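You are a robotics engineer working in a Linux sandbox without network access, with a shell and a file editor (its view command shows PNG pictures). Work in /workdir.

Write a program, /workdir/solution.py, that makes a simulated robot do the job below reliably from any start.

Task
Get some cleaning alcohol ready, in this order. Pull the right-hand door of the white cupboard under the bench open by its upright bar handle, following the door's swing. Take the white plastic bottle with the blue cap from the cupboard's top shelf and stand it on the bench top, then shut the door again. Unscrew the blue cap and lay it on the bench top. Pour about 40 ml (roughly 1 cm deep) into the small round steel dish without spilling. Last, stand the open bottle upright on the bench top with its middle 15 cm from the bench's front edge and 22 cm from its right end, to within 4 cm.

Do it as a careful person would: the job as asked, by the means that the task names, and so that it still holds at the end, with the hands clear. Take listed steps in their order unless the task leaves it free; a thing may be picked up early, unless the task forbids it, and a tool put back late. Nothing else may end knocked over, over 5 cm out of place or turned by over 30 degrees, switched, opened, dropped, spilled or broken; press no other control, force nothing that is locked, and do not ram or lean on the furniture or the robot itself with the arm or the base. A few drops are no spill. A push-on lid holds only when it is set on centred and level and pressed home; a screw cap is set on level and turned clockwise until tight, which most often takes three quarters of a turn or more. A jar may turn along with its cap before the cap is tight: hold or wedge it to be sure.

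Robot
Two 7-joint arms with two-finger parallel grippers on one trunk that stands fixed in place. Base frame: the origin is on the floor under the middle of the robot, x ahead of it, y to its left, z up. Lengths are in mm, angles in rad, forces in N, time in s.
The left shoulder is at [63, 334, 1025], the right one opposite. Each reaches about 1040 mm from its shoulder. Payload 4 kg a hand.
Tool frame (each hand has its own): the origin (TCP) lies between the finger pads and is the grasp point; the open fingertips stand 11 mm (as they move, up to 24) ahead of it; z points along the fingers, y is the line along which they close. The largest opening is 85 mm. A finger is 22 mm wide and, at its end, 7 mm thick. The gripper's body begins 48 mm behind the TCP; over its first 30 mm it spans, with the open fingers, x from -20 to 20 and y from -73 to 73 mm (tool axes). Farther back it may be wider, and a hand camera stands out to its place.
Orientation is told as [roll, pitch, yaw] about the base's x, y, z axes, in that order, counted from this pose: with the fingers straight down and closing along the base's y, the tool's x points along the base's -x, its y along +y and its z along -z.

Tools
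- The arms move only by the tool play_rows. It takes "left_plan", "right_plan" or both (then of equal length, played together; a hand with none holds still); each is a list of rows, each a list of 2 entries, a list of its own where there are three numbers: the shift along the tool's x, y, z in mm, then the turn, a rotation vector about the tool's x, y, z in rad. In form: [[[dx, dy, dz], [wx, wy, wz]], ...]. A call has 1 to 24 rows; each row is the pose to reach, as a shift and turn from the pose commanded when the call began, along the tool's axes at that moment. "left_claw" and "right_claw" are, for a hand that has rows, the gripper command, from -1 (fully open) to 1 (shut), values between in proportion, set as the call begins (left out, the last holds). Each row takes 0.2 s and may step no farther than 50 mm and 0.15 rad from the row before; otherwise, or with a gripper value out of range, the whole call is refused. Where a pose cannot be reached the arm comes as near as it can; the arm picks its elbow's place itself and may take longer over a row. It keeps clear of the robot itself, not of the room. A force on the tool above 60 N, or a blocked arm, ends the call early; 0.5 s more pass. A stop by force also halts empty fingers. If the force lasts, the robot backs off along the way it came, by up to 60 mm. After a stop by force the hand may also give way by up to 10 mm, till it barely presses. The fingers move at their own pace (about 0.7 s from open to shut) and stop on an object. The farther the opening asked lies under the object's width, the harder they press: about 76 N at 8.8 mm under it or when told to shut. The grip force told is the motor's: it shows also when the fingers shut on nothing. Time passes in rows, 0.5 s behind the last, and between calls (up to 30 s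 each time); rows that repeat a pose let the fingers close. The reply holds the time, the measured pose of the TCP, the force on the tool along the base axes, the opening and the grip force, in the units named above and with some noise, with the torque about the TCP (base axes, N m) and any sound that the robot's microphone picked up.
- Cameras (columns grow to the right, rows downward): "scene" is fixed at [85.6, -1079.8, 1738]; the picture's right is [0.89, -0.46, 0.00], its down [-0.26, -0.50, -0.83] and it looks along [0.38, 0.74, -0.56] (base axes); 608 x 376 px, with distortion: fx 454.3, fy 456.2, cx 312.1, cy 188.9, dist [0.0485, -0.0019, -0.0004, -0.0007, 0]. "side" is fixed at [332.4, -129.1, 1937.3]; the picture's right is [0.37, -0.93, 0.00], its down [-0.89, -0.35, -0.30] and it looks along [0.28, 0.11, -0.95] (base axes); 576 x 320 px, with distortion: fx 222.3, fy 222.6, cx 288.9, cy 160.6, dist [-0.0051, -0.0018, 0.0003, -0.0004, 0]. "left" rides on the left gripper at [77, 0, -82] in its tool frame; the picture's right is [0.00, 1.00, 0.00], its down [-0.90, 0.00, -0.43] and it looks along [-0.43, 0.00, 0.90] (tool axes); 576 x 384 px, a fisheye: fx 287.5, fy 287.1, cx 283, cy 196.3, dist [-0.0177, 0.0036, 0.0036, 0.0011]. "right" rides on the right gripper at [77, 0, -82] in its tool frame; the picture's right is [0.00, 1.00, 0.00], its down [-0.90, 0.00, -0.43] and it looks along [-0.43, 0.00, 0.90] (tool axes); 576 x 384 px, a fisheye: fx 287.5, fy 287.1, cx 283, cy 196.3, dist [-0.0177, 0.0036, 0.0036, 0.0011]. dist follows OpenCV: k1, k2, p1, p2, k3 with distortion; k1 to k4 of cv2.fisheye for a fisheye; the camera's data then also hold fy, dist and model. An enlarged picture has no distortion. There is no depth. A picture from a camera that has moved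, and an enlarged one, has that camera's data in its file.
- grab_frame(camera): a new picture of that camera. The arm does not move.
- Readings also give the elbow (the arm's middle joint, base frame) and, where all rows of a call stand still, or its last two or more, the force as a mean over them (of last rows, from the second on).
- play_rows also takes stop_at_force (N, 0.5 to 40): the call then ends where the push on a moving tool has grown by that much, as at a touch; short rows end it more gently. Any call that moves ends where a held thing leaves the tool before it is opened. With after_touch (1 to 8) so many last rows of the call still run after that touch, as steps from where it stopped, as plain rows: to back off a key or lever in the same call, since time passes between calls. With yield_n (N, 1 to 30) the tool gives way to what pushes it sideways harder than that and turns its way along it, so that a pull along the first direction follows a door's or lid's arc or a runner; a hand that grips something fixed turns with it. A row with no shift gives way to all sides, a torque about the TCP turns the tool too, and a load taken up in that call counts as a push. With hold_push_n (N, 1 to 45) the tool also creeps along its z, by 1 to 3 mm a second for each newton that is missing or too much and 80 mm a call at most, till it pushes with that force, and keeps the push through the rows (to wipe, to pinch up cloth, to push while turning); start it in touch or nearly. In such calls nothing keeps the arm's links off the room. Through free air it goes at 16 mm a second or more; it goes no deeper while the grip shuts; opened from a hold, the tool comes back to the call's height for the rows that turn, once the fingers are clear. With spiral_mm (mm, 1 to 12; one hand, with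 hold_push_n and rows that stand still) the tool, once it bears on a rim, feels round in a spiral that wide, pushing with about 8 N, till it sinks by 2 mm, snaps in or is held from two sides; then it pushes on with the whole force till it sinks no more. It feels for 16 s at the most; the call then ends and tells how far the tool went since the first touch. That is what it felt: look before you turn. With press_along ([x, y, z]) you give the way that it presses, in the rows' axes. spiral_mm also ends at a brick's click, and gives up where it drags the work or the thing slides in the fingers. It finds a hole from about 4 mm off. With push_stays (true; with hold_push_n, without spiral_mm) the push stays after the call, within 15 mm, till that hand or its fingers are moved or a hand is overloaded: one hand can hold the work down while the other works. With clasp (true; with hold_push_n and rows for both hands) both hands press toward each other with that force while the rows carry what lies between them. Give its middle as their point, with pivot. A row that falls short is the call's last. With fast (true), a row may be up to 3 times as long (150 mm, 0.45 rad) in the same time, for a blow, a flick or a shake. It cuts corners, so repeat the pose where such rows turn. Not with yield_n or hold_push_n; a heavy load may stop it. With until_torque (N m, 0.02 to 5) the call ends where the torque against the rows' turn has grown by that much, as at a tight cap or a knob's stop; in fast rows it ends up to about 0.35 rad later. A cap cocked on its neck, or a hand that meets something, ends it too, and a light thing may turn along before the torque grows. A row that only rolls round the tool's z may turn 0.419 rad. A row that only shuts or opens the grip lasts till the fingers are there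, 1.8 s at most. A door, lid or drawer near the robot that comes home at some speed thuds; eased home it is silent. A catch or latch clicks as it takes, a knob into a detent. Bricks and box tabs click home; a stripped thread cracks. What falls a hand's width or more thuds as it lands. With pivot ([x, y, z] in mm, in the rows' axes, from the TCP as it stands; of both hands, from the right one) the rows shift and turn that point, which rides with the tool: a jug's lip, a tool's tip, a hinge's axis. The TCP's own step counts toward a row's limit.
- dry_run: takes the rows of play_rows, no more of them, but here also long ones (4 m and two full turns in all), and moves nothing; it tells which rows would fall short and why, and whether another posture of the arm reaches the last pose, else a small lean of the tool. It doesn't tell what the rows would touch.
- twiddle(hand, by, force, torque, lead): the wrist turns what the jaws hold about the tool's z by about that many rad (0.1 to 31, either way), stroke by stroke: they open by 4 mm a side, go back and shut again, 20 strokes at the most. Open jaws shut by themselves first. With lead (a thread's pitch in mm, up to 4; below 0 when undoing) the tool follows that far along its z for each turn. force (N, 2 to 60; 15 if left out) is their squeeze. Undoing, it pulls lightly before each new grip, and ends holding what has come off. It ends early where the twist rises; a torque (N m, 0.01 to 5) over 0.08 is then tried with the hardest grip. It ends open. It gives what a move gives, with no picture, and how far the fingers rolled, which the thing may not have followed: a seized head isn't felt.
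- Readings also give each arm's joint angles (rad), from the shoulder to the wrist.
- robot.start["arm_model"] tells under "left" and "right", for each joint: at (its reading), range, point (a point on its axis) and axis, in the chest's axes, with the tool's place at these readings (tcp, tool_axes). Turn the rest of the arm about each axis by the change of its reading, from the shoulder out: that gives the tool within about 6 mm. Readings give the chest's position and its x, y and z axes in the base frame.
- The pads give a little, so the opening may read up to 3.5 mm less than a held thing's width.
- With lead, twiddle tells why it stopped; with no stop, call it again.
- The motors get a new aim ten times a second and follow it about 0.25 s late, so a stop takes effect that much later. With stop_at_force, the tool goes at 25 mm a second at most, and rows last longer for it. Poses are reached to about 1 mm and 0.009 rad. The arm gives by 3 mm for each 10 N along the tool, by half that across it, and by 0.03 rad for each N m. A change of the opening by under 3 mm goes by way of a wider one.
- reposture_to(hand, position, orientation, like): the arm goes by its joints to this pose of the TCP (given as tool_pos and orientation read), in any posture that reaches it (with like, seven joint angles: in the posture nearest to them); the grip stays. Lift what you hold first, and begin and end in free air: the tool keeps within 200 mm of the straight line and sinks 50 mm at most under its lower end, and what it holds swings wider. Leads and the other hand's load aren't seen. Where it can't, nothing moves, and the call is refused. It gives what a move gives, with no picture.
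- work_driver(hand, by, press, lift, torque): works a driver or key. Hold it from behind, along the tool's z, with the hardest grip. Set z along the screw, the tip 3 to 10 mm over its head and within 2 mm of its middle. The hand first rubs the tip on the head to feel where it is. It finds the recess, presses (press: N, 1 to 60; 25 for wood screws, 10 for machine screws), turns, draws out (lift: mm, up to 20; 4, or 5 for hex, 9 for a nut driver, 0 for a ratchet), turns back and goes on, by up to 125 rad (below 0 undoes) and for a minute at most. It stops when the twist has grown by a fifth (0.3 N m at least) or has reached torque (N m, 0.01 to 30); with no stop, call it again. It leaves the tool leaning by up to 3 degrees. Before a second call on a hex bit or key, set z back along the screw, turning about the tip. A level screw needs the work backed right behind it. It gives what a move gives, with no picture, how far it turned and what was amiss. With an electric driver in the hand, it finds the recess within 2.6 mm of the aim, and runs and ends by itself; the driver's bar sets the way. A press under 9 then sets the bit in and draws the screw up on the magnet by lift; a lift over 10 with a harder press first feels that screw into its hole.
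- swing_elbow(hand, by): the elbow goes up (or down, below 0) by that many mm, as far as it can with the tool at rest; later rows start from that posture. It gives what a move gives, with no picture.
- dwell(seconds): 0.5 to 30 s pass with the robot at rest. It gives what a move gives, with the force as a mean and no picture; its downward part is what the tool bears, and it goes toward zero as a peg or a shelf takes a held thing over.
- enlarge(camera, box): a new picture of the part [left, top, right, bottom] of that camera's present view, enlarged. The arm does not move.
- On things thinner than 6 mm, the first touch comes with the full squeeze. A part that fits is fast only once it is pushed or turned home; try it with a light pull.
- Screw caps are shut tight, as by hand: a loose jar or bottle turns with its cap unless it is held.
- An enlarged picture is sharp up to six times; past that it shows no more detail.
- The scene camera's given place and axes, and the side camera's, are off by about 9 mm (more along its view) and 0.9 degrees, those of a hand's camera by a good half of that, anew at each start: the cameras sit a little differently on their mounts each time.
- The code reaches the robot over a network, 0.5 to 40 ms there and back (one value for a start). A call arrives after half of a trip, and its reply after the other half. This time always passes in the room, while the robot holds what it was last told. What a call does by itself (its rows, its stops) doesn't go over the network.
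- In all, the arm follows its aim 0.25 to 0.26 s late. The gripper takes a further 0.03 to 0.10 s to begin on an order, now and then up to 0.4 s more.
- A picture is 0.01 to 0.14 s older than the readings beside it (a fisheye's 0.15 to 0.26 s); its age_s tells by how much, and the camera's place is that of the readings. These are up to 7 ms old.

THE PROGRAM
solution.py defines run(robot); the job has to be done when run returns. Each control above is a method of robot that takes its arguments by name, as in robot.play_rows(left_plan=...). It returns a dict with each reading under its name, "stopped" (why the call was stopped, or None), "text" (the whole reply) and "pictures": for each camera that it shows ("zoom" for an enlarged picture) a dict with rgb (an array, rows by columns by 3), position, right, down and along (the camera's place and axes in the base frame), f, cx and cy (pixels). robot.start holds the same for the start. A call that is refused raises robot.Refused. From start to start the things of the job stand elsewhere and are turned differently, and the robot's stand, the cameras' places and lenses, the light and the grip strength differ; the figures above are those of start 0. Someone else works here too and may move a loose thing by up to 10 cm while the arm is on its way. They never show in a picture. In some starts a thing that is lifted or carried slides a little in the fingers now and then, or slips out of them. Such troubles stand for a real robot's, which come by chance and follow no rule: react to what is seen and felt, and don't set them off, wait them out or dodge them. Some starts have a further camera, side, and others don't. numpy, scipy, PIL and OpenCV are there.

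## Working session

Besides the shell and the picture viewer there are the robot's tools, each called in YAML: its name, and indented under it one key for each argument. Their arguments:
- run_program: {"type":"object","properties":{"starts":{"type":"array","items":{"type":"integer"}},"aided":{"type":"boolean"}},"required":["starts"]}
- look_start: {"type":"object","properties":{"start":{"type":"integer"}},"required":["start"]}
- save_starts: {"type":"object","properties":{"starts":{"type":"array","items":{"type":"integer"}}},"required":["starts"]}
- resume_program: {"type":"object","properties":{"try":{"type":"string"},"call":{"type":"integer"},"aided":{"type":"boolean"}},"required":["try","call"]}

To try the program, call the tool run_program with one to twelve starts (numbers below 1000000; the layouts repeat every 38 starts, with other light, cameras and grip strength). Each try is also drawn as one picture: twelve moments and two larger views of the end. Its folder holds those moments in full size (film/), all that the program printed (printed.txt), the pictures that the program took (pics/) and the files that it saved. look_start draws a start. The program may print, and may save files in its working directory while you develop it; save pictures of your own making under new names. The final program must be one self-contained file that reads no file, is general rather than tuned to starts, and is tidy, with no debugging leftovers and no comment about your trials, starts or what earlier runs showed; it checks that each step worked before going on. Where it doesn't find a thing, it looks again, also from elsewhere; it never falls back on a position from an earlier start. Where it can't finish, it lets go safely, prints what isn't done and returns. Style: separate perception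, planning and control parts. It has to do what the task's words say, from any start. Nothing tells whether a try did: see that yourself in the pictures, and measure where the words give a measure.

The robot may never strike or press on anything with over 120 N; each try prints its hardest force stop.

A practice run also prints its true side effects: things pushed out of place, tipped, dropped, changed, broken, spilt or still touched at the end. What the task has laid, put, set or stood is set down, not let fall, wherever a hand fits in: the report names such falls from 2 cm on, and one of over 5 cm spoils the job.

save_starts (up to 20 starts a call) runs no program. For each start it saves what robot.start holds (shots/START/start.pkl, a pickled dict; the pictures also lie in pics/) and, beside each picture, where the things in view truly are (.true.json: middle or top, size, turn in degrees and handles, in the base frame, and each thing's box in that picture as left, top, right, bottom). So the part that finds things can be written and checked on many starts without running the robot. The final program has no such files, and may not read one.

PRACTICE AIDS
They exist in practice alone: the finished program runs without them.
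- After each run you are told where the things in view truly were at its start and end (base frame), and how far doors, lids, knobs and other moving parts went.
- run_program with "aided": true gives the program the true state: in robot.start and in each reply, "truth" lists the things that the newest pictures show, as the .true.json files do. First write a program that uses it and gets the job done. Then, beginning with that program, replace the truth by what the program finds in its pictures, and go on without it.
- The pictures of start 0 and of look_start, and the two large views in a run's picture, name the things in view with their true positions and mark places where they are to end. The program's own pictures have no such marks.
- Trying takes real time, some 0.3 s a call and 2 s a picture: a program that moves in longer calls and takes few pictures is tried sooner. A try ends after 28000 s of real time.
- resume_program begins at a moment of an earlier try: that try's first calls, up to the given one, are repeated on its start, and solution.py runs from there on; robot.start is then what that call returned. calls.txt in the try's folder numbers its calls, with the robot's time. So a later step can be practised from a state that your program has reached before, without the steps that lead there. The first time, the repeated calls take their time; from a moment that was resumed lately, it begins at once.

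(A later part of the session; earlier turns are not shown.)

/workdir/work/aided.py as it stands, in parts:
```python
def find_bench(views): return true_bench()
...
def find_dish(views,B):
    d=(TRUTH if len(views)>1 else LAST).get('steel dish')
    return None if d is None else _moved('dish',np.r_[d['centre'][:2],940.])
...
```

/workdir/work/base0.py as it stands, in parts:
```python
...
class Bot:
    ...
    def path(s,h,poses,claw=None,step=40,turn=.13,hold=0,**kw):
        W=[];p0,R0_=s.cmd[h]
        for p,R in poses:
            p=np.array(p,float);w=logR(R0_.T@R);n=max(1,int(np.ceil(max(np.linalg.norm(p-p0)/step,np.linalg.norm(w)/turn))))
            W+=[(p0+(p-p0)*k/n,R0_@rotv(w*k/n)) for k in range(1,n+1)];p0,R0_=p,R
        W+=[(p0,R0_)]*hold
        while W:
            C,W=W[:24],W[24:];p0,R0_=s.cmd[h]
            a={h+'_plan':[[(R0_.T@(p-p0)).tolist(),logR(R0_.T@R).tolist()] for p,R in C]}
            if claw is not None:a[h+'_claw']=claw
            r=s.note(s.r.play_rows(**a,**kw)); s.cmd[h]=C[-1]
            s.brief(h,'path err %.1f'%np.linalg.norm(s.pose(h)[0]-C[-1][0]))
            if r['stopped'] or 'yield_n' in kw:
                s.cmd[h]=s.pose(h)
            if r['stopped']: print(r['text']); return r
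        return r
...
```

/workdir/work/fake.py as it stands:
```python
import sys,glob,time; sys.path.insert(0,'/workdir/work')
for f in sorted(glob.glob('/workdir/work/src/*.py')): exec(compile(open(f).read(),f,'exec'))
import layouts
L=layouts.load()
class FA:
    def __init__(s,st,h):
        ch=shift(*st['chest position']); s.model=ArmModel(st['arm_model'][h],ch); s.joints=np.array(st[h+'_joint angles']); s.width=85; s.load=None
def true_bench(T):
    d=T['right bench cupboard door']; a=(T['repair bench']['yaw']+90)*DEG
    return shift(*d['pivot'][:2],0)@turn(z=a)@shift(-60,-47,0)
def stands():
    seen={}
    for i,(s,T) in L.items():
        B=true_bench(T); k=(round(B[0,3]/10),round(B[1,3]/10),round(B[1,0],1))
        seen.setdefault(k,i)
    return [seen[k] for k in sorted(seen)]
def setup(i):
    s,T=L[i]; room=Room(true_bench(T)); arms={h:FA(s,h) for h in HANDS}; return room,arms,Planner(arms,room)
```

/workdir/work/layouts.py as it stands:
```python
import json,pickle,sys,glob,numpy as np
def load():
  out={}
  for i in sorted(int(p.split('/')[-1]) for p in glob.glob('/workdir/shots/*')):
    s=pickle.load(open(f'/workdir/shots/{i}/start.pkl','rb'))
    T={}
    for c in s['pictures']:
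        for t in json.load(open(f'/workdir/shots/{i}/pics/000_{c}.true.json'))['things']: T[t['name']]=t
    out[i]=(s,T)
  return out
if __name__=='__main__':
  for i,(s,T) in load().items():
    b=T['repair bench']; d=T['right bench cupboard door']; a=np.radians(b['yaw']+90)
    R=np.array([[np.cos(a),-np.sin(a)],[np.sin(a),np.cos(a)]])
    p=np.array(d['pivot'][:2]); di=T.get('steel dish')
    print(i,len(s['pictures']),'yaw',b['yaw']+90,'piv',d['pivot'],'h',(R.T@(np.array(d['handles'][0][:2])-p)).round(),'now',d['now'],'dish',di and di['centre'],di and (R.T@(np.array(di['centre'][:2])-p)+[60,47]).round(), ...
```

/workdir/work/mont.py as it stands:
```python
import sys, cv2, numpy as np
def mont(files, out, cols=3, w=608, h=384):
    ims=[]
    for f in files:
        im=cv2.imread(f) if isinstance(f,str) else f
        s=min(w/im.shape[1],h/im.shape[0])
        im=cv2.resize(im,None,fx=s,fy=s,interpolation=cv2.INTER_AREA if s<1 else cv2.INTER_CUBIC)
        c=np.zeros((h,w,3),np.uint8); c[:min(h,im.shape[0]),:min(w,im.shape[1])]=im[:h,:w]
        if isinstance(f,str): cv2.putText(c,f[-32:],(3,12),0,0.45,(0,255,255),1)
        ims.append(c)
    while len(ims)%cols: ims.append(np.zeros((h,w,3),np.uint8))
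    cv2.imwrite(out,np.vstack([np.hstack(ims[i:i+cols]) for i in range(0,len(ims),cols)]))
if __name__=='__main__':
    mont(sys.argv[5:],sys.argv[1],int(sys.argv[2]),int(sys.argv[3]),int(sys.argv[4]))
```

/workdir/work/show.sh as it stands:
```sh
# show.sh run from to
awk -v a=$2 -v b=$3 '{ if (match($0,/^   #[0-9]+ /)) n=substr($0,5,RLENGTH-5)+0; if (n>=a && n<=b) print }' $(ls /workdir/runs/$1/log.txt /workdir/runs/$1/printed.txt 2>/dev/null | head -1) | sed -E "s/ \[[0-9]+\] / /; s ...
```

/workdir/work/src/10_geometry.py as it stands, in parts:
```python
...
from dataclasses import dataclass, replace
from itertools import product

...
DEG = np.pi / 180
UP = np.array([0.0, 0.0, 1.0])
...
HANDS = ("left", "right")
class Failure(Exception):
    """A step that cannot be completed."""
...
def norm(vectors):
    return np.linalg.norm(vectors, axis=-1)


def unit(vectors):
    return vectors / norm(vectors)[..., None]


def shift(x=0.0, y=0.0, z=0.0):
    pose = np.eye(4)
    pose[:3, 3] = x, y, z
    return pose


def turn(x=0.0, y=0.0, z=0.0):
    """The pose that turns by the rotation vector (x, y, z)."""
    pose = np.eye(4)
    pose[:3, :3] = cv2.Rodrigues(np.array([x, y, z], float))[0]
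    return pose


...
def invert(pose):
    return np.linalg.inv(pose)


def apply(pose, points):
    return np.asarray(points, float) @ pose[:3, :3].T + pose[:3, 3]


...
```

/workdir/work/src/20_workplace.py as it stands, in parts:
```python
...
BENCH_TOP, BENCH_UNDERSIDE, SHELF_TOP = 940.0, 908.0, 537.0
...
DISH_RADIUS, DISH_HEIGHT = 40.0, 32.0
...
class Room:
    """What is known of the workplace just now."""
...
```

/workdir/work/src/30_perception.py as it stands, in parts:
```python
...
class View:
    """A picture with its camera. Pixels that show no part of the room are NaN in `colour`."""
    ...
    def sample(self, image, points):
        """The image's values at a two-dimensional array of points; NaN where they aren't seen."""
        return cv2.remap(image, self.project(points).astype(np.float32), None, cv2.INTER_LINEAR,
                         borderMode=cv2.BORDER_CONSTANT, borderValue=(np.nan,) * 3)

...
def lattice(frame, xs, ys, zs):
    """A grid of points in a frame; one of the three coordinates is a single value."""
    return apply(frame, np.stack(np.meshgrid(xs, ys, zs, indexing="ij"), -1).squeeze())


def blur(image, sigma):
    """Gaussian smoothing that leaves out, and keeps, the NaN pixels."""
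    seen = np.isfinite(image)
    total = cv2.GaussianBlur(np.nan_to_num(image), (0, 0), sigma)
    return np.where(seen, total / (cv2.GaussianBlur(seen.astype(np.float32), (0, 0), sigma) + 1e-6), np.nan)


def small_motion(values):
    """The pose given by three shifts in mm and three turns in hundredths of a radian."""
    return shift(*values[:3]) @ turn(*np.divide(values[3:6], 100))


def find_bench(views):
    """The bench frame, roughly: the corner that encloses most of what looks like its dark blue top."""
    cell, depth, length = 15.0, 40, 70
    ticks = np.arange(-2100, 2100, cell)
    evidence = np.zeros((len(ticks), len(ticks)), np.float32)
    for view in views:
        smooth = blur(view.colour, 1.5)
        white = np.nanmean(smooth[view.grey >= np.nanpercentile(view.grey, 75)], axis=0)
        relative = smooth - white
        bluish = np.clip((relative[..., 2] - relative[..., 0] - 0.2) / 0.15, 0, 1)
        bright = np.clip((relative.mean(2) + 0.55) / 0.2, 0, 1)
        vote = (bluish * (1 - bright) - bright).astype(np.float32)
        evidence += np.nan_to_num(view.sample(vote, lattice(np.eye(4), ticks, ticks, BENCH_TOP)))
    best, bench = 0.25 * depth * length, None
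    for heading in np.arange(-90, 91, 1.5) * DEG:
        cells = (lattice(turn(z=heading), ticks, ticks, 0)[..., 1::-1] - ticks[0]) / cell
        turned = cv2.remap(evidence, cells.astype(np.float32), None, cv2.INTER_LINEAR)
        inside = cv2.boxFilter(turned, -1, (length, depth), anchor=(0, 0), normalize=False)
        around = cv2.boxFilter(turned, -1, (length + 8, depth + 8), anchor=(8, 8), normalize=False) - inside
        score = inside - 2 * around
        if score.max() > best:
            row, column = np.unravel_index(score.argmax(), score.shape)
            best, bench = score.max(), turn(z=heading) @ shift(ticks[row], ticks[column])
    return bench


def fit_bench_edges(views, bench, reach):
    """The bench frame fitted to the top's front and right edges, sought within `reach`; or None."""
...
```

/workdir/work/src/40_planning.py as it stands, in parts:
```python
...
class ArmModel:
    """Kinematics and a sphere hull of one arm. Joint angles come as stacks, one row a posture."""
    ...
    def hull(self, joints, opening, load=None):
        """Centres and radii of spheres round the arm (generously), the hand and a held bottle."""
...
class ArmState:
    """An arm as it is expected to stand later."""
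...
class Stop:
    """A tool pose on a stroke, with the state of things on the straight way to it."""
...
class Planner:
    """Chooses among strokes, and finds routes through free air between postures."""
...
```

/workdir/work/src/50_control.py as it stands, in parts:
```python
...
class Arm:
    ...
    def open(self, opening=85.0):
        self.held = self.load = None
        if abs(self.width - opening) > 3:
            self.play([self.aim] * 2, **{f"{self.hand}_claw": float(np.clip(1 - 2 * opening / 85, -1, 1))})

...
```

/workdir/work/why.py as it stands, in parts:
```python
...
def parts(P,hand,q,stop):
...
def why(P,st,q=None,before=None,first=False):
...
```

```bash
cd /workdir && bash work/show.sh 011_start46 262 284; python3 - <<'E'
import json
R=json.load(open('runs/011_start46/records.json'))['rec']
for r in R[-7:]: print(r['call'],r['tag'][-2:],r['truth'].get('alcohol bottle'))
E
ls runs/011_start46/pics/*.png | wc -l;  python3 work/mont.py work/m.png 3 576 384 $(ls runs/011_start46/pics/*.png | tail -5 | head -3) $(ls runs/011_start41/pics/*.png | tail -6 | head -3)
```

```text
#263 t=565.3 grab_frame {camera: right}  
#264 t=569.5 pl R [598.6,-181.2,1009.3] F[0.6,-0.5,-1.3] T[0.02,0.03,-0.03] w50.5/42.6 
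#265 t=578.0 dwell {seconds: 8.0}  left: [-0.06,-0.09,-0.07] | right: [-0.09,0.05,-1.49]
#267 t=579.0 grab_frame {camera: right}  
#268 t=579.9 pl R [598.8,-181.6,1006.1] F[0.7,-0.1,-1.3] T[0.06,0.02,-0.03] w50.5/42.6 
#269 t=588.5 dwell {seconds: 8.0}  left: [-0.03,0.05,0.05] | right: [-0.08,0.05,-1.44]
#271 t=589.5 grab_frame {camera: right}  
#272 t=590.4 pl R [598.1,-182.1,1004.3] F[0.7,-0.3,-0.7] T[0.05,0.0,-0.01] w50.5/42.3 
#273 t=598.9 dwell {seconds: 8.0}  left: [0.09,-0.02,-0.01] | right: [0.02,-0.1,-0.9]
#274 t=621.9 dwell {seconds: 22.5}  left: [-0.06,-0.03,-0.02] | right: [0.07,-0.07,-0.94]
#275 t=644.9 dwell {seconds: 22.5}  left: [0.03,0.08,-0.07] | right: [0.14,-0.13,-1.0]
#276 t=650.3 pl R [616.1,-141.6,1061.4] F[0.2,0.6,-2.2] T[0.0,0.02,0.05] w50.5/41.9 
#277 t=652.4 pl R [625.9,-118.9,1060.0] F[-0.1,0.3,-1.3] T[0.0,0.03,0.01] w50.5/42.0 
#279 t=653.5 grab_frame {camera: right}  
#280 t=655.5 pl R [648.3,-199.0,1060.8] F[-0.2,0.7,-1.6] T[-0.01,-0.01,0.01] w50.5/42.5 
#282 t=656.5 grab_frame {camera: right}  
#283 t=657.6 pl R [648.0,-198.6,1029.6] F[-0.1,0.2,-2.0] T[0.01,0.0,0.0] w50.5/42.3 
#284 t=659.0 pl {stop_at_force: 5} R [648.4,-197.8,1014.6] F[0.3,0.0,-1.5] T[0.02,0.0,0.0] w50.5/42.6 
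258 ['check_aim', 'watch_load'] {'name': 'alcohol bottle', 'centre': [607.0, -170.0, 1033.0], 'size': [52.0, 52.0, 148.0], 'yaw': 99.0, 'tilt': 55, 'foot_top_z': [963.0, 1103.0]}
263 ['check_aim', 'watch_load'] {'name': 'alcohol bottle', 'centre': [607.0, -170.0, 1033.0], 'size': [52.0, 52.0, 148.0], 'yaw': 98.0, 'tilt': 55, 'foot_top_z': [963.0, 1103.0]}
267 ['check_aim', 'watch_load'] {'name': 'alcohol bottle', 'centre': [604.0, -175.0, 1012.0], 'size': [52.0, 52.0, 148.0], 'yaw': 112.0, 'tilt': 70, 'foot_top_z': [955.0, 1068.0]}
271 ['check_aim', 'watch_load'] {'name': 'alcohol bottle', 'centre': [604.0, -175.0, 1009.0], 'size': [52.0, 52.0, 148.0], 'yaw': 114.0, 'tilt': 71, 'foot_top_z': [954.0, 1064.0]}
279 ['bottle_ready_for', 'watch_load'] {'name': 'alcohol bottle', 'centre': [628.0, -120.0, 1068.0], 'size': [52.0, 52.0, 148.0], 'yaw': 86.0, 'tilt': 0, 'foot_top_z': [994.0, 1142.0]}
282 ['stand_bottle', 'watch_load'] {'name': 'alcohol bottle', 'centre': [650.0, -200.0, 1069.0], 'size': [52.0, 52.0, 148.0], 'yaw': 74.0, 'tilt': 0, 'foot_top_z': [995.0, 1143.0]}
289 ['stand_bottle', 'see_bottle'] {'name': 'alcohol bottle', 'centre': [650.0, -199.0, 1014.0], 'size': [52.0, 52.0, 148.0], 'yaw': 74.0, 'tilt': 0, 'foot_top_z': [940.0, 1088.0]}
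46
```

View /workdir/work/m.png

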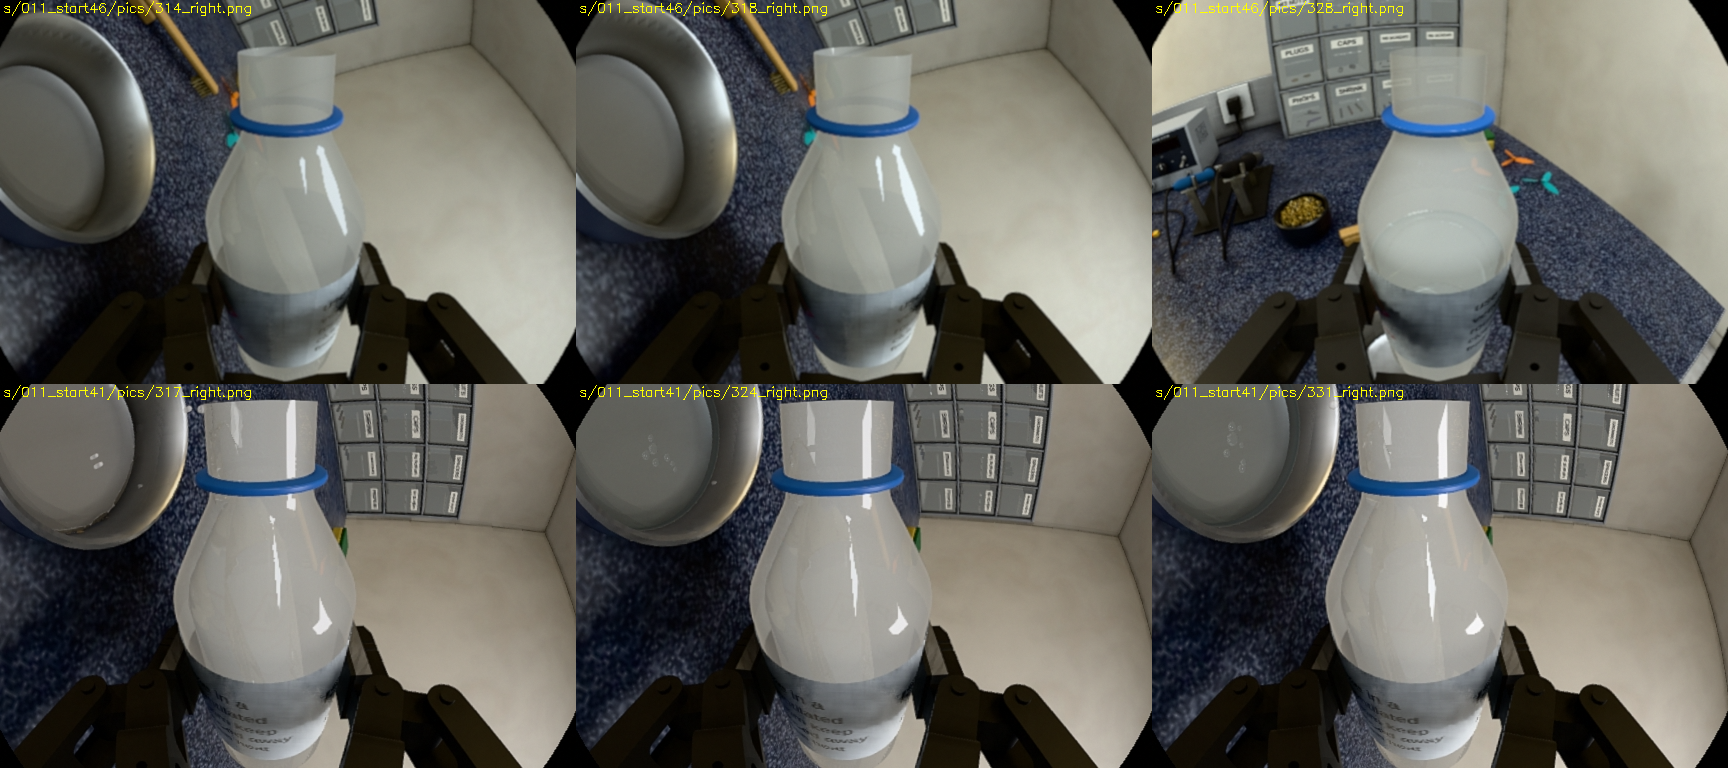

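```bash
cd /workdir && cat > work/state.py <<'E'
__name__='x'
exec(open('/workdir/work/fake.py').read()); exec(open('/workdir/work/why.py').read()); import json
np.set_printoptions(suppress=True,precision=2,linewidth=200)
def state(run,call,places={}):
    D=json.load(open(f'/workdir/runs/{run}/records.json')); r=[x for x in D['rec'] if x['call']<=call][-1]
    room=Room(); B=room.bench=np.array(D['bench']); room.door=r['door']; room.bare=lattice(B,np.arange(60,231,10.),np.arange(70,800,10.),940).reshape(-1,3)
    room.places={k:apply(B,(*v,940)[:3]) for k,v in places.items()}
    arms={h:ArmState(ArmModel(D['model'][h],shift(0,0,1024.8)),np.array(a['joints']),np.array(a['pose']),a['width'],a['load'] and np.array(a['load'])) for h,a in r['arms'].items()}
    return Planner(arms,room)
E
cat > /tmp/t3.py <<'E'
exec(open('/workdir/work/state.py').read())
P=state('011_start46',271,dict(dish=(137,319))); a=P.arms['right']; o=parts(P,'right',a.joints,Stop(a.aim,52,a.load)); print(sorted((round(20*v),k) for k,v in o.items())[:3], a.aim)
P=state('011_start40',310,dict(dish=(52,566),cap=(110,710))); a=P.arms['right']; o=parts(P,'right',a.joints,Stop(a.aim,52,a.load)); print(sorted((round(20*v),k) for k,v in o.items())[:3], a.joints,a.aim)
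E
python3 /tmp/t3.py; bash work/show.sh 011_start40 306 310 q | head -8;  bash work/show.sh 011_start64 199 205 q
```

```text
[(3, 'top/18'), (14, 'joint6'), (21, 'dish/17')] [[   0.53   -0.13    0.84  598.8 ]
 [   0.78   -0.3    -0.55 -181.7 ]
 [   0.32    0.95   -0.06 1006.4 ]
 [   0.      0.      0.      1.  ]]
[(16, 'stand2/4'), (21, 'dish/25'), (34, 'top/20')] [-1.63 -1.12 -1.95  0.95 -1.13  0.61 -1.4 ] [[   0.68   -0.42    0.59  498.  ]
 [  -0.73   -0.4     0.55  417.5 ]
 [   0.     -0.81   -0.58 1012.9 ]
 [   0.      0.      0.      1.  ]]
#306 t=844.5 dwell {seconds: 22.5}  left: [0.09,-0.05,0.01] | right: [0.03,-0.07,-1.07]
#307 t=867.5 dwell {seconds: 22.5}  left: [0.04,0.04,0.03] | right: [0.02,0.05,-1.09]
#308 t=872.9 pl R [515.8,391.2,1057.6] F[-0.6,-0.5,-1.1] T[-0.02,-0.01,-0.02] w50.1/41.4 q[-1.71,-1.33,-1.5,0.3,-0.6,1.19,-1.51] 
#309 t=875.8 pl R [536.8,361.0,1061.9] F[-0.5,0.7,-0.9] T[-0.01,0.02,0.0] w50.1/41.7 q[-1.65,-1.46,-1.36,0.43,-0.44,1.12,-1.27] 
BEGIN set the bottle down 0 []
FAILURE no clear way to set the bottle down
Trying again: no clear way to set the bottle down.
BEGIN set the bottle down 0 []
#199 t=359.1 pl {right_claw: -1.0} R [249.7,-619.9,1280.3] F[0.6,0.5,0.1] T[0.0,-0.01,-0.02] w85.2/0.1 q[-0.34,0.02,0.68,1.1,-0.0,1.86,-0.03] 
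BEGIN take the bottle 1 (left,np.float64(0.96))
#200 t=361.5 rp L [471.5,448.3,1324.4] F[-0.6,0.2,0.1] T[-0.02,0.01,0.0] w85.5/0.1 q[1.08,0.5,1.99,1.06,-0.3,1.64,-0.24] dq0.03 
#201 t=364.0 rp L [608.0,158.7,1288.3] F[-0.2,0.1,0.3] T[0.02,0.04,-0.02] w85.5/0.2 q[1.37,0.91,1.9,1.03,-0.36,1.32,-0.59] dq0.32 
DQ
#202 t=365.8 rp L [589.3,-175.4,1131.0] F[0.2,-1.2,0.8] T[0.03,0.01,-0.01] w85.5/0.0 q[1.64,1.34,1.77,1.0,-0.39,0.98,-0.89] dq0.63 
DQ
#203 t=369.4 rp L [574.3,-253.1,1062.8] F[-0.3,-0.1,0.5] T[0.01,-0.02,0.0] w85.5/0.0 q[1.57,1.52,2.15,0.94,-1.13,1.15,-0.65] dq0.08 
#204 t=372.4 rp L [584.3,-290.1,1019.8] F[0.1,-0.3,-0.4] T[0.04,0.04,-0.04] w85.5/0.0 q[1.65,1.49,1.63,0.95,-0.34,0.74,-1.24] dq1.07 
DQ
```

```bash
cd /workdir && cat > work/data.py <<'E'
import os; os.environ['OMP_NUM_THREADS']=os.environ['OPENBLAS_NUM_THREADS']='1'
import sys,glob,time,json; sys.path.insert(0,'/workdir/work')
for f in sorted(glob.glob('/workdir/work/src/*.py')): exec(compile(open(f).read(),f,'exec'))
from mont import mont
np.set_printoptions(suppress=True,precision=1,linewidth=200)
class Run:
    def __init__(s,d):
        s.name=os.path.basename(d); D=json.load(open(d+'/records.json')); s.rec=D['rec']; s.D=D
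        F=[f for f in sorted(glob.glob(d+'/pics/*.png'),key=lambda f:int(os.path.basename(f).split('_')[0])) if not os.path.basename(f).startswith('000')]
        for r,f in zip(s.rec,F): r['file']=f
        s.rec=s.rec[:len(F)]; s.T={}
        for r in s.rec[::-1]: s.T.update(r['truth'])
        s.models={h:ArmModel(D['model'][h],shift(0,0,1024.8)) for h in HANDS}
        s.B=np.array(D['bench'])
        if s.T: s.B=shift(*s.T['right bench cupboard door']['pivot'][:2],0)@turn(z=(s.T['repair bench']['yaw']+90)*DEG)@shift(-60,-47,0)
        s.mounts={k:np.array(v) for k,v in (json.load(open(d+'/mounts.json')) if os.path.exists(d+'/mounts.json') else D['mounts']).items()}; s.dir=d
    def tagged(s,*t): return [r for r in s.rec if any(x in r['tag'] for x in t)]
    def view(s,r,cal=True):
        p=json.load(open(r['file'][:-4]+'.json')); p['rgb']=cv2.imread(r['file'])[:,:,::-1]
        H=[s.models[h].hull(np.array([a['joints']]),a['width']) for h,a in r['arms'].items()]
        return View(p,s.mounts.get(r['camera'],np.eye(4)) if cal else np.eye(4),[(c[0],z) for c,z in H])
    def uv(s,p): return apply(invert(s.B),p)
def runs(*pat): return [Run(d) for p in (pat or sys.argv[1:] or ['011']) for d in sorted(glob.glob(f'/workdir/runs/{p}*'))]
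def berr(B,T):
    if B is None: return None
    D=invert(T)@B; return np.array([D[0,3],D[1,3],np.arctan2(D[1,0],D[0,0])/DEG]).round(1).tolist()
def bgr(v,g=1): return (255*(v.rgb[:,:,::-1]/255)**g*np.where(np.isfinite(v.colour),1,.5)).astype(np.uint8).copy()
E
cat > /tmp/t4.py <<'E'
exec(open('/workdir/work/data.py').read())
ims=[]
for R in runs():
    S=R.tagged('survey'); V=[R.view(r,0) for r in S[:-8] if r['camera']!='side']; t=time.time()
    print(R.name,berr(find_bench(V),R.B),berr(find_bench(V[1:]),R.B),[r['camera'][:2] for r in S[:-8]],round(time.time()-t,1))
    if R.name[-2:] in('39','44'): ims+=[bgr(R.view(r)) for r in S if r['camera'] in HANDS]
mont(ims,'/workdir/work/m.png',5,384,256)
E
python3 /tmp/t4.py
```

```text
011_start39 [-10.0, -19.0, 0.0] [-10.0, -49.0, 0.0] ['sc', 'ri', 'le', 'si'] 0.4
011_start40 [-5.0, -34.0, 0.0] [10.0, 11.0, 0.0] ['sc', 'ri', 'le', 'si'] 0.4
011_start41 [0.0, -19.0, 0.0] [0.0, -49.0, 0.0] ['sc', 'ri', 'le', 'si'] 0.4
011_start42 [-30.8, -1.4, -1.5] [-5.0, 0.0, 0.0] ['sc', 'ri', 'le', 'si'] 0.4
011_start44 [-19.9, -19.1, -0.0] [-13.0, -31.4, 3.0] ['sc', 'ri', 'le', 'si'] 0.4
011_start45 [-5.0, -34.0, 0.0] [-5.0, -34.0, 0.0] ['sc', 'ri', 'le', 'si'] 0.4
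011_start46 [10.0, 1.0, 0.0] [10.0, 1.0, 0.0] ['sc', 'ri', 'le', 'si'] 0.4
011_start48 [5.0, -14.0, 0.0] [5.0, -14.0, 0.0] ['sc', 'ri', 'le', 'si'] 0.4
011_start62 [5.0, 1.0, 0.0] [5.0, 1.0, 0.0] ['sc', 'ri', 'le', 'si'] 0.4
011_start64 [-15.0, 0.0, 0.0] [0.0, 0.0, 0.0] ['sc', 'ri', 'le', 'si'] 0.4
011_start65 [10.0, -54.0, 0.0] [10.0, 6.0, 0.0] ['sc', 'ri', 'le', 'si'] 0.4
011_start75 [-11.1, -8.4, 1.5] [-11.1, -8.4, 1.5] ['sc', 'ri', 'le', 'si'] 0.4
```

View /workdir/work/m.png

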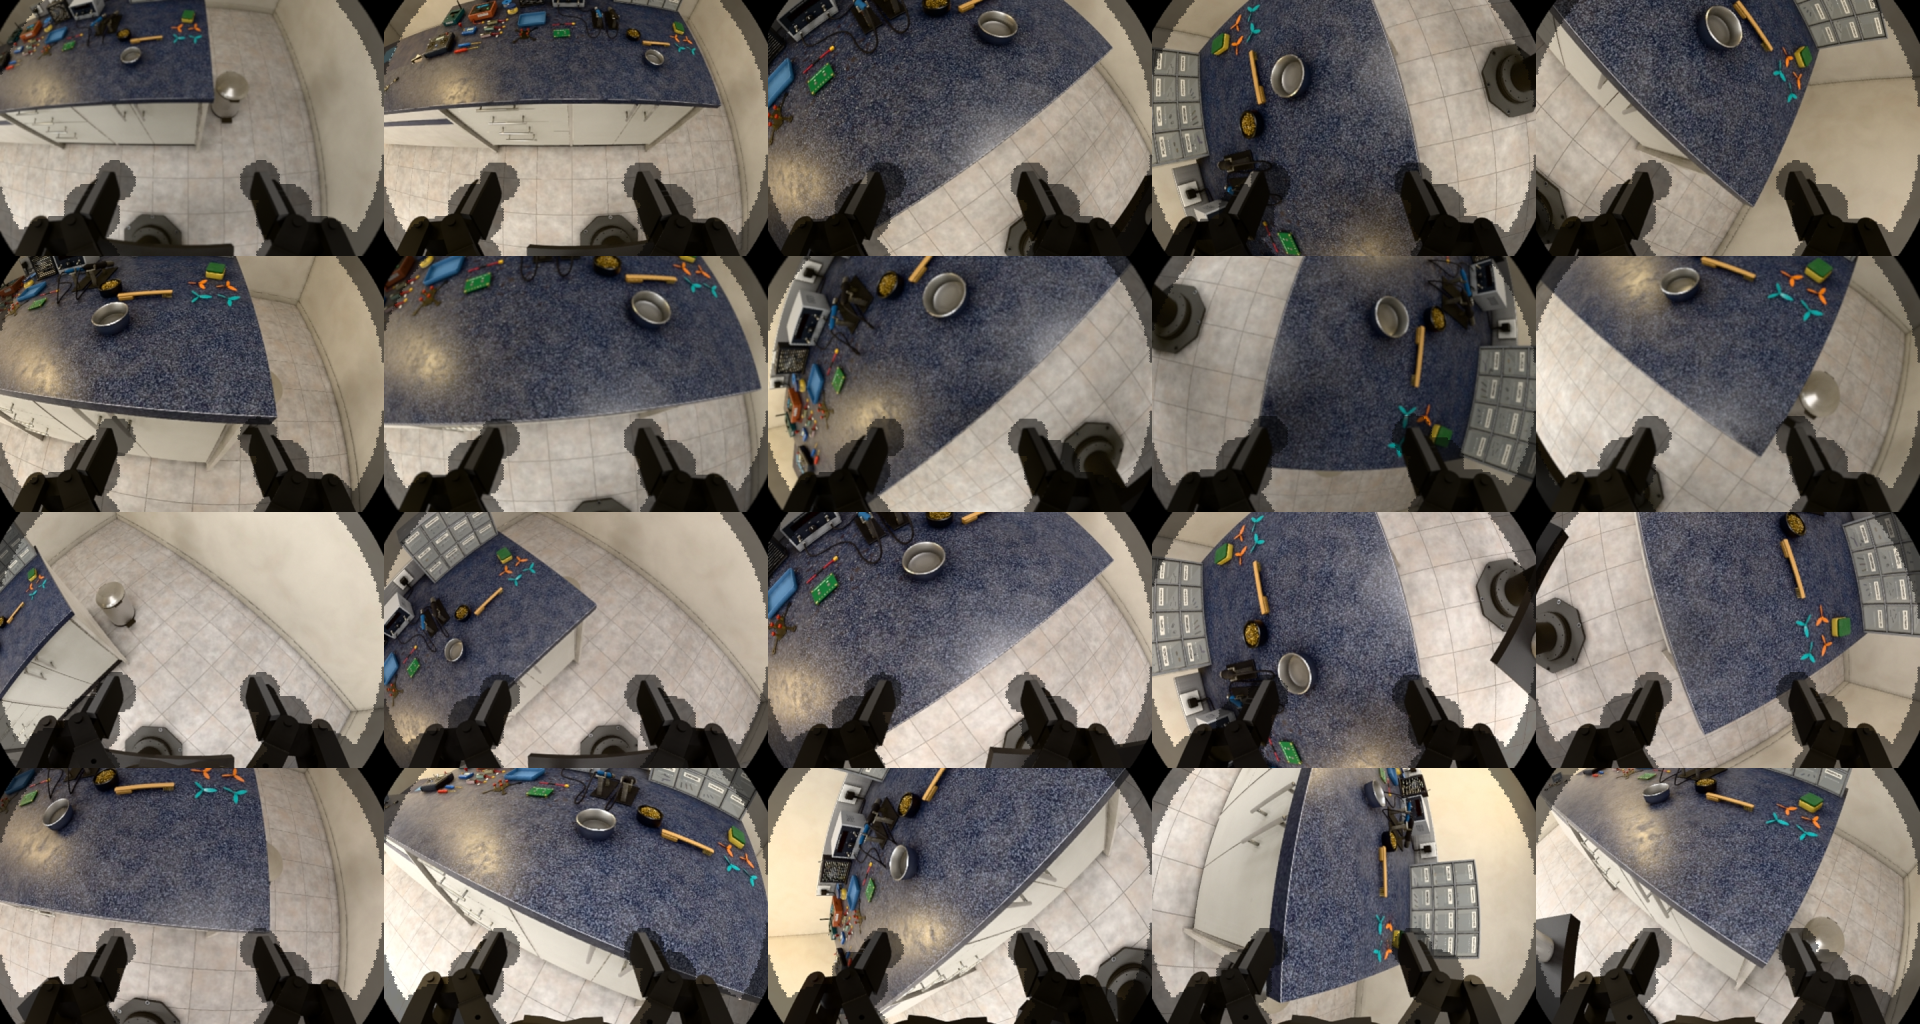

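```bash
cd /workdir && python3 - <<'E'
p='work/src/30_perception.py'; s=open(p).read()
s=s.replace('''            best, bench = score.max(), turn(z=heading) @ shift(ticks[row], ticks[column])
    return bench
''','''            best, bench = score.max(), turn(z=heading) @ shift(ticks[row], ticks[column])
    return None if bench is None else fit_bench_edges(views, bench, 110)
''')
s=s.rstrip()+'''


def measure_bench(views, bench):
    for reach in (45, 12):
        bench = fit_bench_edges(views, bench, reach)
        if bench is None:
            raise Failure("the bench's edges are not to be seen")
    return bench


def matching_speckles(views, bench):
    """Where pairs of views put the same patch of the bench top's speckle: rows of (view, view, point, point)."""
    cell, half, reach = 1.5, 18, 20
    points = lattice(bench, np.arange(-20, 330, cell), np.arange(-20, 800, cell), BENCH_TOP)
    maps = [view.sample(view.grey, points) for view in views]
    maps = [np.clip(blur(grey, 0.8) - blur(grey, 4), -0.25, 0.25) for grey in maps]
    matches = []
    for (first, second), row, column in product(combinations(range(len(views)), 2), *(
            range(half + reach, size - half - reach, 2 * half) for size in points.shape[:2])):
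        patch, window = (maps[number][row - size:row + size + 1, column - size:column + size + 1]
                         for number, size in ((first, half), (second, half + reach)))
        if np.isfinite(patch).all() and np.isfinite(window[reach:-reach, reach:-reach]).all():
            likeness = cv2.matchTemplate(np.nan_to_num(window), patch, cv2.TM_CCOEFF_NORMED)
            peak = np.maximum(likeness - 0.7 * likeness.max(), 0)
            if likeness.max() > 0.4 and ndimage.label(peak)[1] == 1 and np.count_nonzero(peak) < 30:
                offset = (np.array(ndimage.center_of_mass(peak)) - reach) * cell
                matches.append((first, second, points[row, column], points[row, column] + bench[:3, :2] @ offset))
    return matches


def find_mount(views, bench):
    """How a hand camera sits on its mount: the correction that makes its views of the bench top agree."""
    matches = matching_speckles(views, bench)
    if len(matches) < 30:
        raise Failure("too little of the bench top is to be seen")
    stated = np.array([[views[number].stated for number in match[:2]] for match in matches])
    rays = np.einsum("mvij,mvi->mvj", stated[..., :3, :3], np.array([match[2:] for match in matches]) - stated[..., :3, 3])

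    def misfit(values):
        poses = stated @ small_motion(values)
        turned = np.einsum("mvij,mvj->mvi", poses[..., :3, :3], rays)
        met = poses[..., :2, 3] + turned[..., :2] * (BENCH_TOP - poses[..., 2:3, 3]) / turned[..., 2:]
        return np.r_[(met[:, 0] - met[:, 1]).ravel(), values * (0.1, 0.1, 0.1, 0.5, 0.5, 0.5)]

    return small_motion(optimize.least_squares(misfit, np.zeros(6), loss="soft_l1", f_scale=0.5).x)


'''
open(p,'w').write(s)
p='work/src/10_geometry.py'; s=open(p).read(); s=s.replace('import product','import combinations, product'); open(p,'w').write(s)
E
cat > /tmp/t4.py <<'E'
exec(open('/workdir/work/data.py').read())
_ls=optimize.least_squares
def ls(*a,**k):
    global FIT; FIT=_ls(*a,**k); return FIT
optimize.least_squares=ls
for R in runs():
    S=R.tagged('survey'); V=[R.view(r,0) for r in S[:-8] if r['camera'] in HANDS]; t=time.time()
    B=find_bench(V); out=[R.name[-7:],berr(B,R.B)]; A=[]; M={}
    for h in HANDS:
        V=[R.view(r,0) for r in S[-8:] if r['camera']==h]; M[h]=find_mount(V,B); sd=np.sqrt(np.diag(np.linalg.inv(FIT.jac.T@FIT.jac)))*FIT.fun.std()
        out+=[FIT.x,len(FIT.fun)//2,round(FIT.fun.std(),2),round(sd[:3].max(),1)]
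        for v in V: v.pose=v.stated@M[h]
        A+=V
    json.dump({h:m.tolist() for h,m in M.items()},open('/workdir/work/mounts_'+R.name+'.json','w'))
    print(*out,berr(measure_bench(A,B),R.B),round(time.time()-t,1))
E
sed -i "s#d+'/mounts.json'#f'/workdir/work/mounts_{s.name}.json'#g" work/data.py; python3 /tmp/t4.py
```

```text
start39 [1.2, 2.0, 0.5] [ 5.4 -1.9  5.2  0.4 -0.1  0.6] 191 2.74 0.6 [ 3.5 -2.6  3.6  0.4 -0.2  0.4] 175 4.61 1.3 [2.4, -0.1, 0.1] 0.6
start40 [-5.2, 7.4, 0.4] [ 1.  -3.4 -7.4  0.   0.1 -0. ] 208 2.42 0.6 [-0.8 -0.3  3.4  0.5  0.3  1.4] 175 1.29 0.4 [2.4, 0.8, 0.0] 0.6
start41 [7.2, 11.7, 0.1] [ 1.1 -2.2 -1.   0.2  0.5  0.5] 184 2.39 0.8 [ 5.3  3.9  9.6 -0.9  0.2 -1.2] 187 0.34 0.1 [3.4, 1.8, 0.0] 0.5
start42 [1.0, 1.9, 0.1] [-0.3 -0.7  5.7 -0.4  0.7  0. ] 185 2.93 0.9 [-1.7 -3.3 10.2  0.2  0.2  0.4] 190 2.18 0.5 [3.8, 1.1, 0.0] 0.5
start44 [-9.5, -1.6, -0.1] [ 0.1 -2.5 -1.  -0.6 -0.2 -0. ] 202 1.24 0.3 [ 4.5  0.8 -4.8  0.5 -0.8 -0.1] 193 2.3 0.5 [-0.3, 0.9, 0.0] 0.6
start45 [2.8, -10.6, 0.5] [-3.5 -1.3  1.5  0.4 -0.7 -0. ] 198 1.34 0.3 [-3.1  3.3 -0.4 -0.3  0.8 -0.2] 181 1.66 0.5 [-0.8, 1.8, 0.0] 0.6
start46 [0.4, -0.2, -0.2] [ 2.9 -5.   5.7 -0.1  0.1  0.3] 171 2.18 0.6 [ 0.9  2.  -2.1 -0.1 -0.6 -0.3] 167 3.29 0.9 [2.4, 0.0, 0.2] 0.5
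start48 [-0.6, -8.2, 0.2] [-0.4 -0.6  7.2 -0.1 -0.3  0.2] 206 0.99 0.2 [-3.2 -2.7 -3.4  0.3 -0.2 -0.1] 197 2.39 0.6 [2.8, 0.8, 0.1] 0.6
start62 [5.5, -0.6, -0.3] [ 3.1  3.5 -2.2 -0.9 -0.4  0.6] 175 0.64 0.2 [-1.5  4.2 -3.  -0.1 -0.8 -0.2] 194 2.22 0.6 [0.8, 2.4, -0.1] 0.5
start64 [-4.4, 0.0, -0.1] [-0.7  0.4 -5.2  0.7 -0.4 -0.2] 203 2.66 0.7 [-0.6 -4.7 -0.1 -0.2 -0.4 -0.4] 200 1.11 0.3 [0.6, -0.4, 0.1] 0.5
start65 [-4.0, 2.7, -0.5] [ 2.7  0.3  5.9 -0.4  0.3 -1.1] 190 1.28 0.5 [ 3.8 -3.3 -4.8  0.1  0.7 -0.2] 194 0.27 0.1 [3.2, 0.1, 0.1] 0.6
start75 [3.8, 8.0, -0.6] [ 1.5 -1.8 13.8  0.4 -1.2  0.2] 179 2.01 0.6 [ 0.7  2.8 -0.5  0.7  1.   0.1] 200 4.11 0.9 [1.0, -0.3, 0.1] 0.6
```

```bash
cd /workdir && cat > /tmp/t5.py <<'E'
exec(open('/workdir/work/data.py').read())
for R in runs():
    S=R.tagged('survey'); out=[R.name[-2:]]
    for h in HANDS:
        views=[R.view(r,0) for r in S[-8:] if r['camera']==h]; matches=matching_speckles(views,R.B)
        stated = np.array([[views[number].stated for number in match[:2]] for match in matches])
        rays = unit(np.einsum("mvij,mvi->mvj", stated[..., :3, :3], np.array([match[2:] for match in matches]) - stated[..., :3, 3]))
        def misfit(x):
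            x=np.r_[x,0,0]; th=np.arccos(rays[...,2:])*(1+x[7]/100); r=np.concatenate([unit(rays[...,:2])*np.sin(th),np.cos(th)],-1)
            poses = stated @ small_motion(x); turned = np.einsum("mvij,mvj->mvi", poses[..., :3, :3], r)
            met = poses[..., :2, 3] + turned[..., :2] * (BENCH_TOP+x[6] - poses[..., 2:3, 3]) / turned[..., 2:]
            return (met[:, 0] - met[:, 1]).ravel()
        for n in (6,7,8):
            f=optimize.least_squares(misfit,np.zeros(n),loss='soft_l1',f_scale=.5); f=optimize.least_squares(misfit,f.x,loss='cauchy',f_scale=.3)
            out+=[np.r_[f.x[2],f.x[6:]],'%.2f'%np.median(abs(f.fun))]
        out+=['|']
    print(*out)
E
python3 /tmp/t5.py
```

```text
39 [5.2] 0.18 [4.2 0.7] 0.16 [4.4 0.7 0. ] 0.16 | [3.6] 0.15 [1.9 1.2] 0.12 [ 1.8  1.1 -0. ] 0.12 |
40 [-7.4] 0.14 [-9.2  1.3] 0.11 [-9.5  1.3 -0.1] 0.10 | [3.4] 0.10 [1.6 1.6] 0.11 [ 1.5  1.5 -0. ] 0.10 |
41 [-1.1] 0.14 [-0.3 -0.7] 0.14 [-0.3 -1.1 -0.1] 0.13 | [9.6] 0.12 [7.3 1.6] 0.11 [7.6 1.5 0. ] 0.12 |
42 [5.6] 0.12 [ 6.  -0.3] 0.11 [ 6.  -0.3 -0. ] 0.11 | [10.1] 0.11 [9.1 0.7] 0.10 [9.1 0.7 0. ] 0.10 |
44 [-1.] 0.13 [-0.1 -0.7] 0.14 [ 0.7 -1.1  0. ] 0.14 | [-4.8] 0.16 [-4.6 -0.1] 0.15 [-4.6 -0.1  0. ] 0.16 |
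45 [1.5] 0.13 [1.4 0. ] 0.13 [1.9 0.  0.1] 0.14 | [-0.5] 0.17 [-1.9  1. ] 0.17 [-1.9  1.   0. ] 0.17 |
46 [5.7] 0.11 [5.2 0.4] 0.11 [ 5.2  0.4 -0. ] 0.11 | [-2.2] 0.17 [-2.9  0.5] 0.17 [-2.4  0.3  0. ] 0.17 |
48 [7.2] 0.15 [6.2 0.7] 0.12 [ 6.   0.8 -0.1] 0.13 | [-3.4] 0.14 [-4.2  0.6] 0.13 [-4.1  0.7  0.1] 0.13 |
62 [-2.2] 0.11 [-3.3  1. ] 0.11 [-3.4  0.8 -0.1] 0.10 | [-3.] 0.15 [-3.5  0.3] 0.14 [-3.3  0.4  0.1] 0.14 |
64 [-5.2] 0.18 [-6.1  0.6] 0.15 [-5.9  0.6  0.1] 0.15 | [-0.1] 0.11 [-0.3  0.1] 0.11 [-0.1  0.   0. ] 0.11 |
65 [5.8] 0.15 [2.9 2.6] 0.15 [2.9 2.6 0. ] 0.14 | [-4.8] 0.14 [ 7.9 -9. ] 0.10 [ 7.6 -8.9 -0. ] 0.10 |
75 [13.7] 0.12 [11.9  1.1] 0.10 [12.   1.1  0. ] 0.10 | [-0.5] 0.32 [-1.2  0.4] 0.32 [-0.4  0.3  0.1] 0.31 |
```

```bash
cd /workdir && cat >> work/src/30_perception.py <<'E'
def find_bare_spots(views, bench):
    """Points of the bench top's front part with no edge and no thing within a hand's breadth."""
    cell = 2.5
    points = lattice(bench, np.arange(0, 330, cell), np.arange(0, 860, cell), BENCH_TOP)
    plain, seen = np.zeros((2, *points.shape[:2]))
    for view in views:
        colour = view.sample(view.colour, points)
        plain += norm(blur(colour, 2.5) - blur(colour, 10)) < 0.3
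        seen += np.isfinite(colour[..., 0])
    clear = ndimage.distance_transform_edt(np.pad(plain > seen / 2, 1))[1:-1, 1:-1] * cell > 55
    return points[::4, ::4][clear[::4, ::4]]


def find_dish(views, bench):
    """The dish's place, from the view in which its rim best stands out as a bright ring; or None."""
    cell, best, dish = 2.0, 0.0, None
    points = lattice(bench, np.arange(-30, 480, cell), np.arange(-30, 1100, cell), BENCH_TOP + DISH_HEIGHT)
    spokes = [np.array([np.cos(angle), np.sin(angle)]) / cell for angle in np.arange(0, 360, 7.5) * DEG]
    for view in views:
        grey = view.sample(blur(view.grey, 0.7), points)
        contrasts = []
        for spoke in spokes:
            rim, beyond = (np.roll(grey, -np.round(radius * spoke).astype(int), (0, 1))
                           for radius in (DISH_RADIUS - 1.5, DISH_RADIUS + 3))
            contrasts.append(np.tanh((rim - beyond) / 0.15))
        seen = np.isfinite(contrasts).mean(0)
        score = (np.nan_to_num(contrasts).mean(0) - 0.35 * seen - 0.22)
        if score.max() > best:
            best, dish = score.max(), points[np.unravel_index(score.argmax(), score.shape)] - DISH_HEIGHT * UP
        DBG.append((score,points,seen))
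    return dish


E
cat > /tmp/t4.py <<'E'
exec(open('/workdir/work/data.py').read())
ims=[]
for R in runs():
    S=R.tagged('survey')[-8:]; d=np.array(R.T['steel dish']['centre'][:2]); out=[]; fp=[]; E=[]
    P=R.tagged('check_aim')
    for r in S+P[:1]+P[2:3]+P[-1:]+R.tagged('see_bottle')[-3:]:
        DBG=[]; f=find_dish([R.view(r)],R.B); sc,pts,seen=DBG[0]; near=norm(pts[...,:2]-d)<6; far=norm(pts[...,:2]-d)>12
        k=np.unravel_index(np.where(near,sc,-9).argmax(),sc.shape); out.append('%.2f(%d)'%(sc[k],seen[k]*9.9)); fp.append(sc[far].max())
        if f is not None: E.append(norm(f[:2]-d))
    print(R.name[-2:],' '.join(out).replace('0.','.'),'false %.2f'%max(fp),'err %.1f'%max(E))
    b=R.uv(find_bare_spots([R.view(r) for r in S],R.B)); im=np.zeros((330,860,3),np.uint8)
    for u,v,_ in b: cv2.circle(im,(int(860-v),int(330-u)),5,(255,255,255),-1)
    u,v,_=R.uv(np.r_[d,0]); cv2.circle(im,(int(860-v),int(330-u)),40,(0,0,255),2); ims.append(im)
mont(ims,'/workdir/work/m.png',4,258,100)
E
python3 /tmp/t4.py
```

```text
39 .42(9) .42(9) .42(9) .40(9) .42(9) .42(9) .41(9) .14(9) .37(9) .21(6) .15(5) .39(9) .36(9) .06(4) false 0.07 err 3.0
40 .35(9) .17(5) -.21(0) .13(9) .42(9) .13(6) -.22(0) .20(9) .41(9) .28(8) .00(5) .28(9) -.17(0) -.22(0) false 0.07 err 2.0
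41 .42(9) .42(9) -.07(2) -.01(9) .43(9) .42(9) -.22(0) -.15(9) .32(8) .16(5) .08(4) .36(9) .39(9) .06(9) false 0.06 err 3.6
42 .41(9) .43(9) .33(8) .43(9) .43(9) .42(9) .42(9) .28(9) -.22(0) .07(9) .16(9) false 0.06 err 397.1
44 .41(9) .33(8) -.22(0) .09(9) .42(9) .35(9) .04(9) -.02(9) .42(9) .14(8) .02(5) -.00(9) .01(9) -.01(9) false 0.06 err 2.3
45 .35(9) .35(9) .43(9) .13(9) .38(9) .26(9) .39(9) .20(9) .42(9) .22(7) -.02(5) -.22(0) -.22(0) -.25(9) false 0.06 err 2.2
46 .39(9) .42(9) .43(9) .41(9) .40(9) .42(9) .34(9) -.03(9) .27(7) .17(6) .15(6) -.22(0) -.22(0) .02(3) false 0.06 err 384.5
48 .42(9) .42(9) -.02(3) .12(9) .42(9) .33(9) .12(5) -.35(9) .16(8) .19(6) .11(5) -.09(9) -.15(9) -.22(0) false 0.06 err 3.2
62 .03(9) -.06(2) .07(9) .15(9) .27(9) .10(9) .26(9) .16(9) .39(9) .22(8) .08(5) .21(9) .22(9) -.14(3) false 0.07 err 699.6
64 .43(9) .26(9) -.22(0) -.02(9) .35(9) -.08(6) -.22(0) -.03(6) .39(9) .26(8) .15(6) -.22(0) -.22(0) -.22(0) false 0.07 err 574.9
65 .41(9) .42(9) -.22(0) -.05(2) .41(9) -.11(1) -.22(0) -.10(3) .42(9) .27(7) .19(6) .01(9) .07(9) -.22(0) false 0.07 err 2.8
75 .35(9) .32(9) .22(6) .11(9) .39(9) .42(9) .20(7) -.25(9) .42(9) .21(6) .12(5) -.22(0) -.22(0) .16(9) false 0.06 err 1.1
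```

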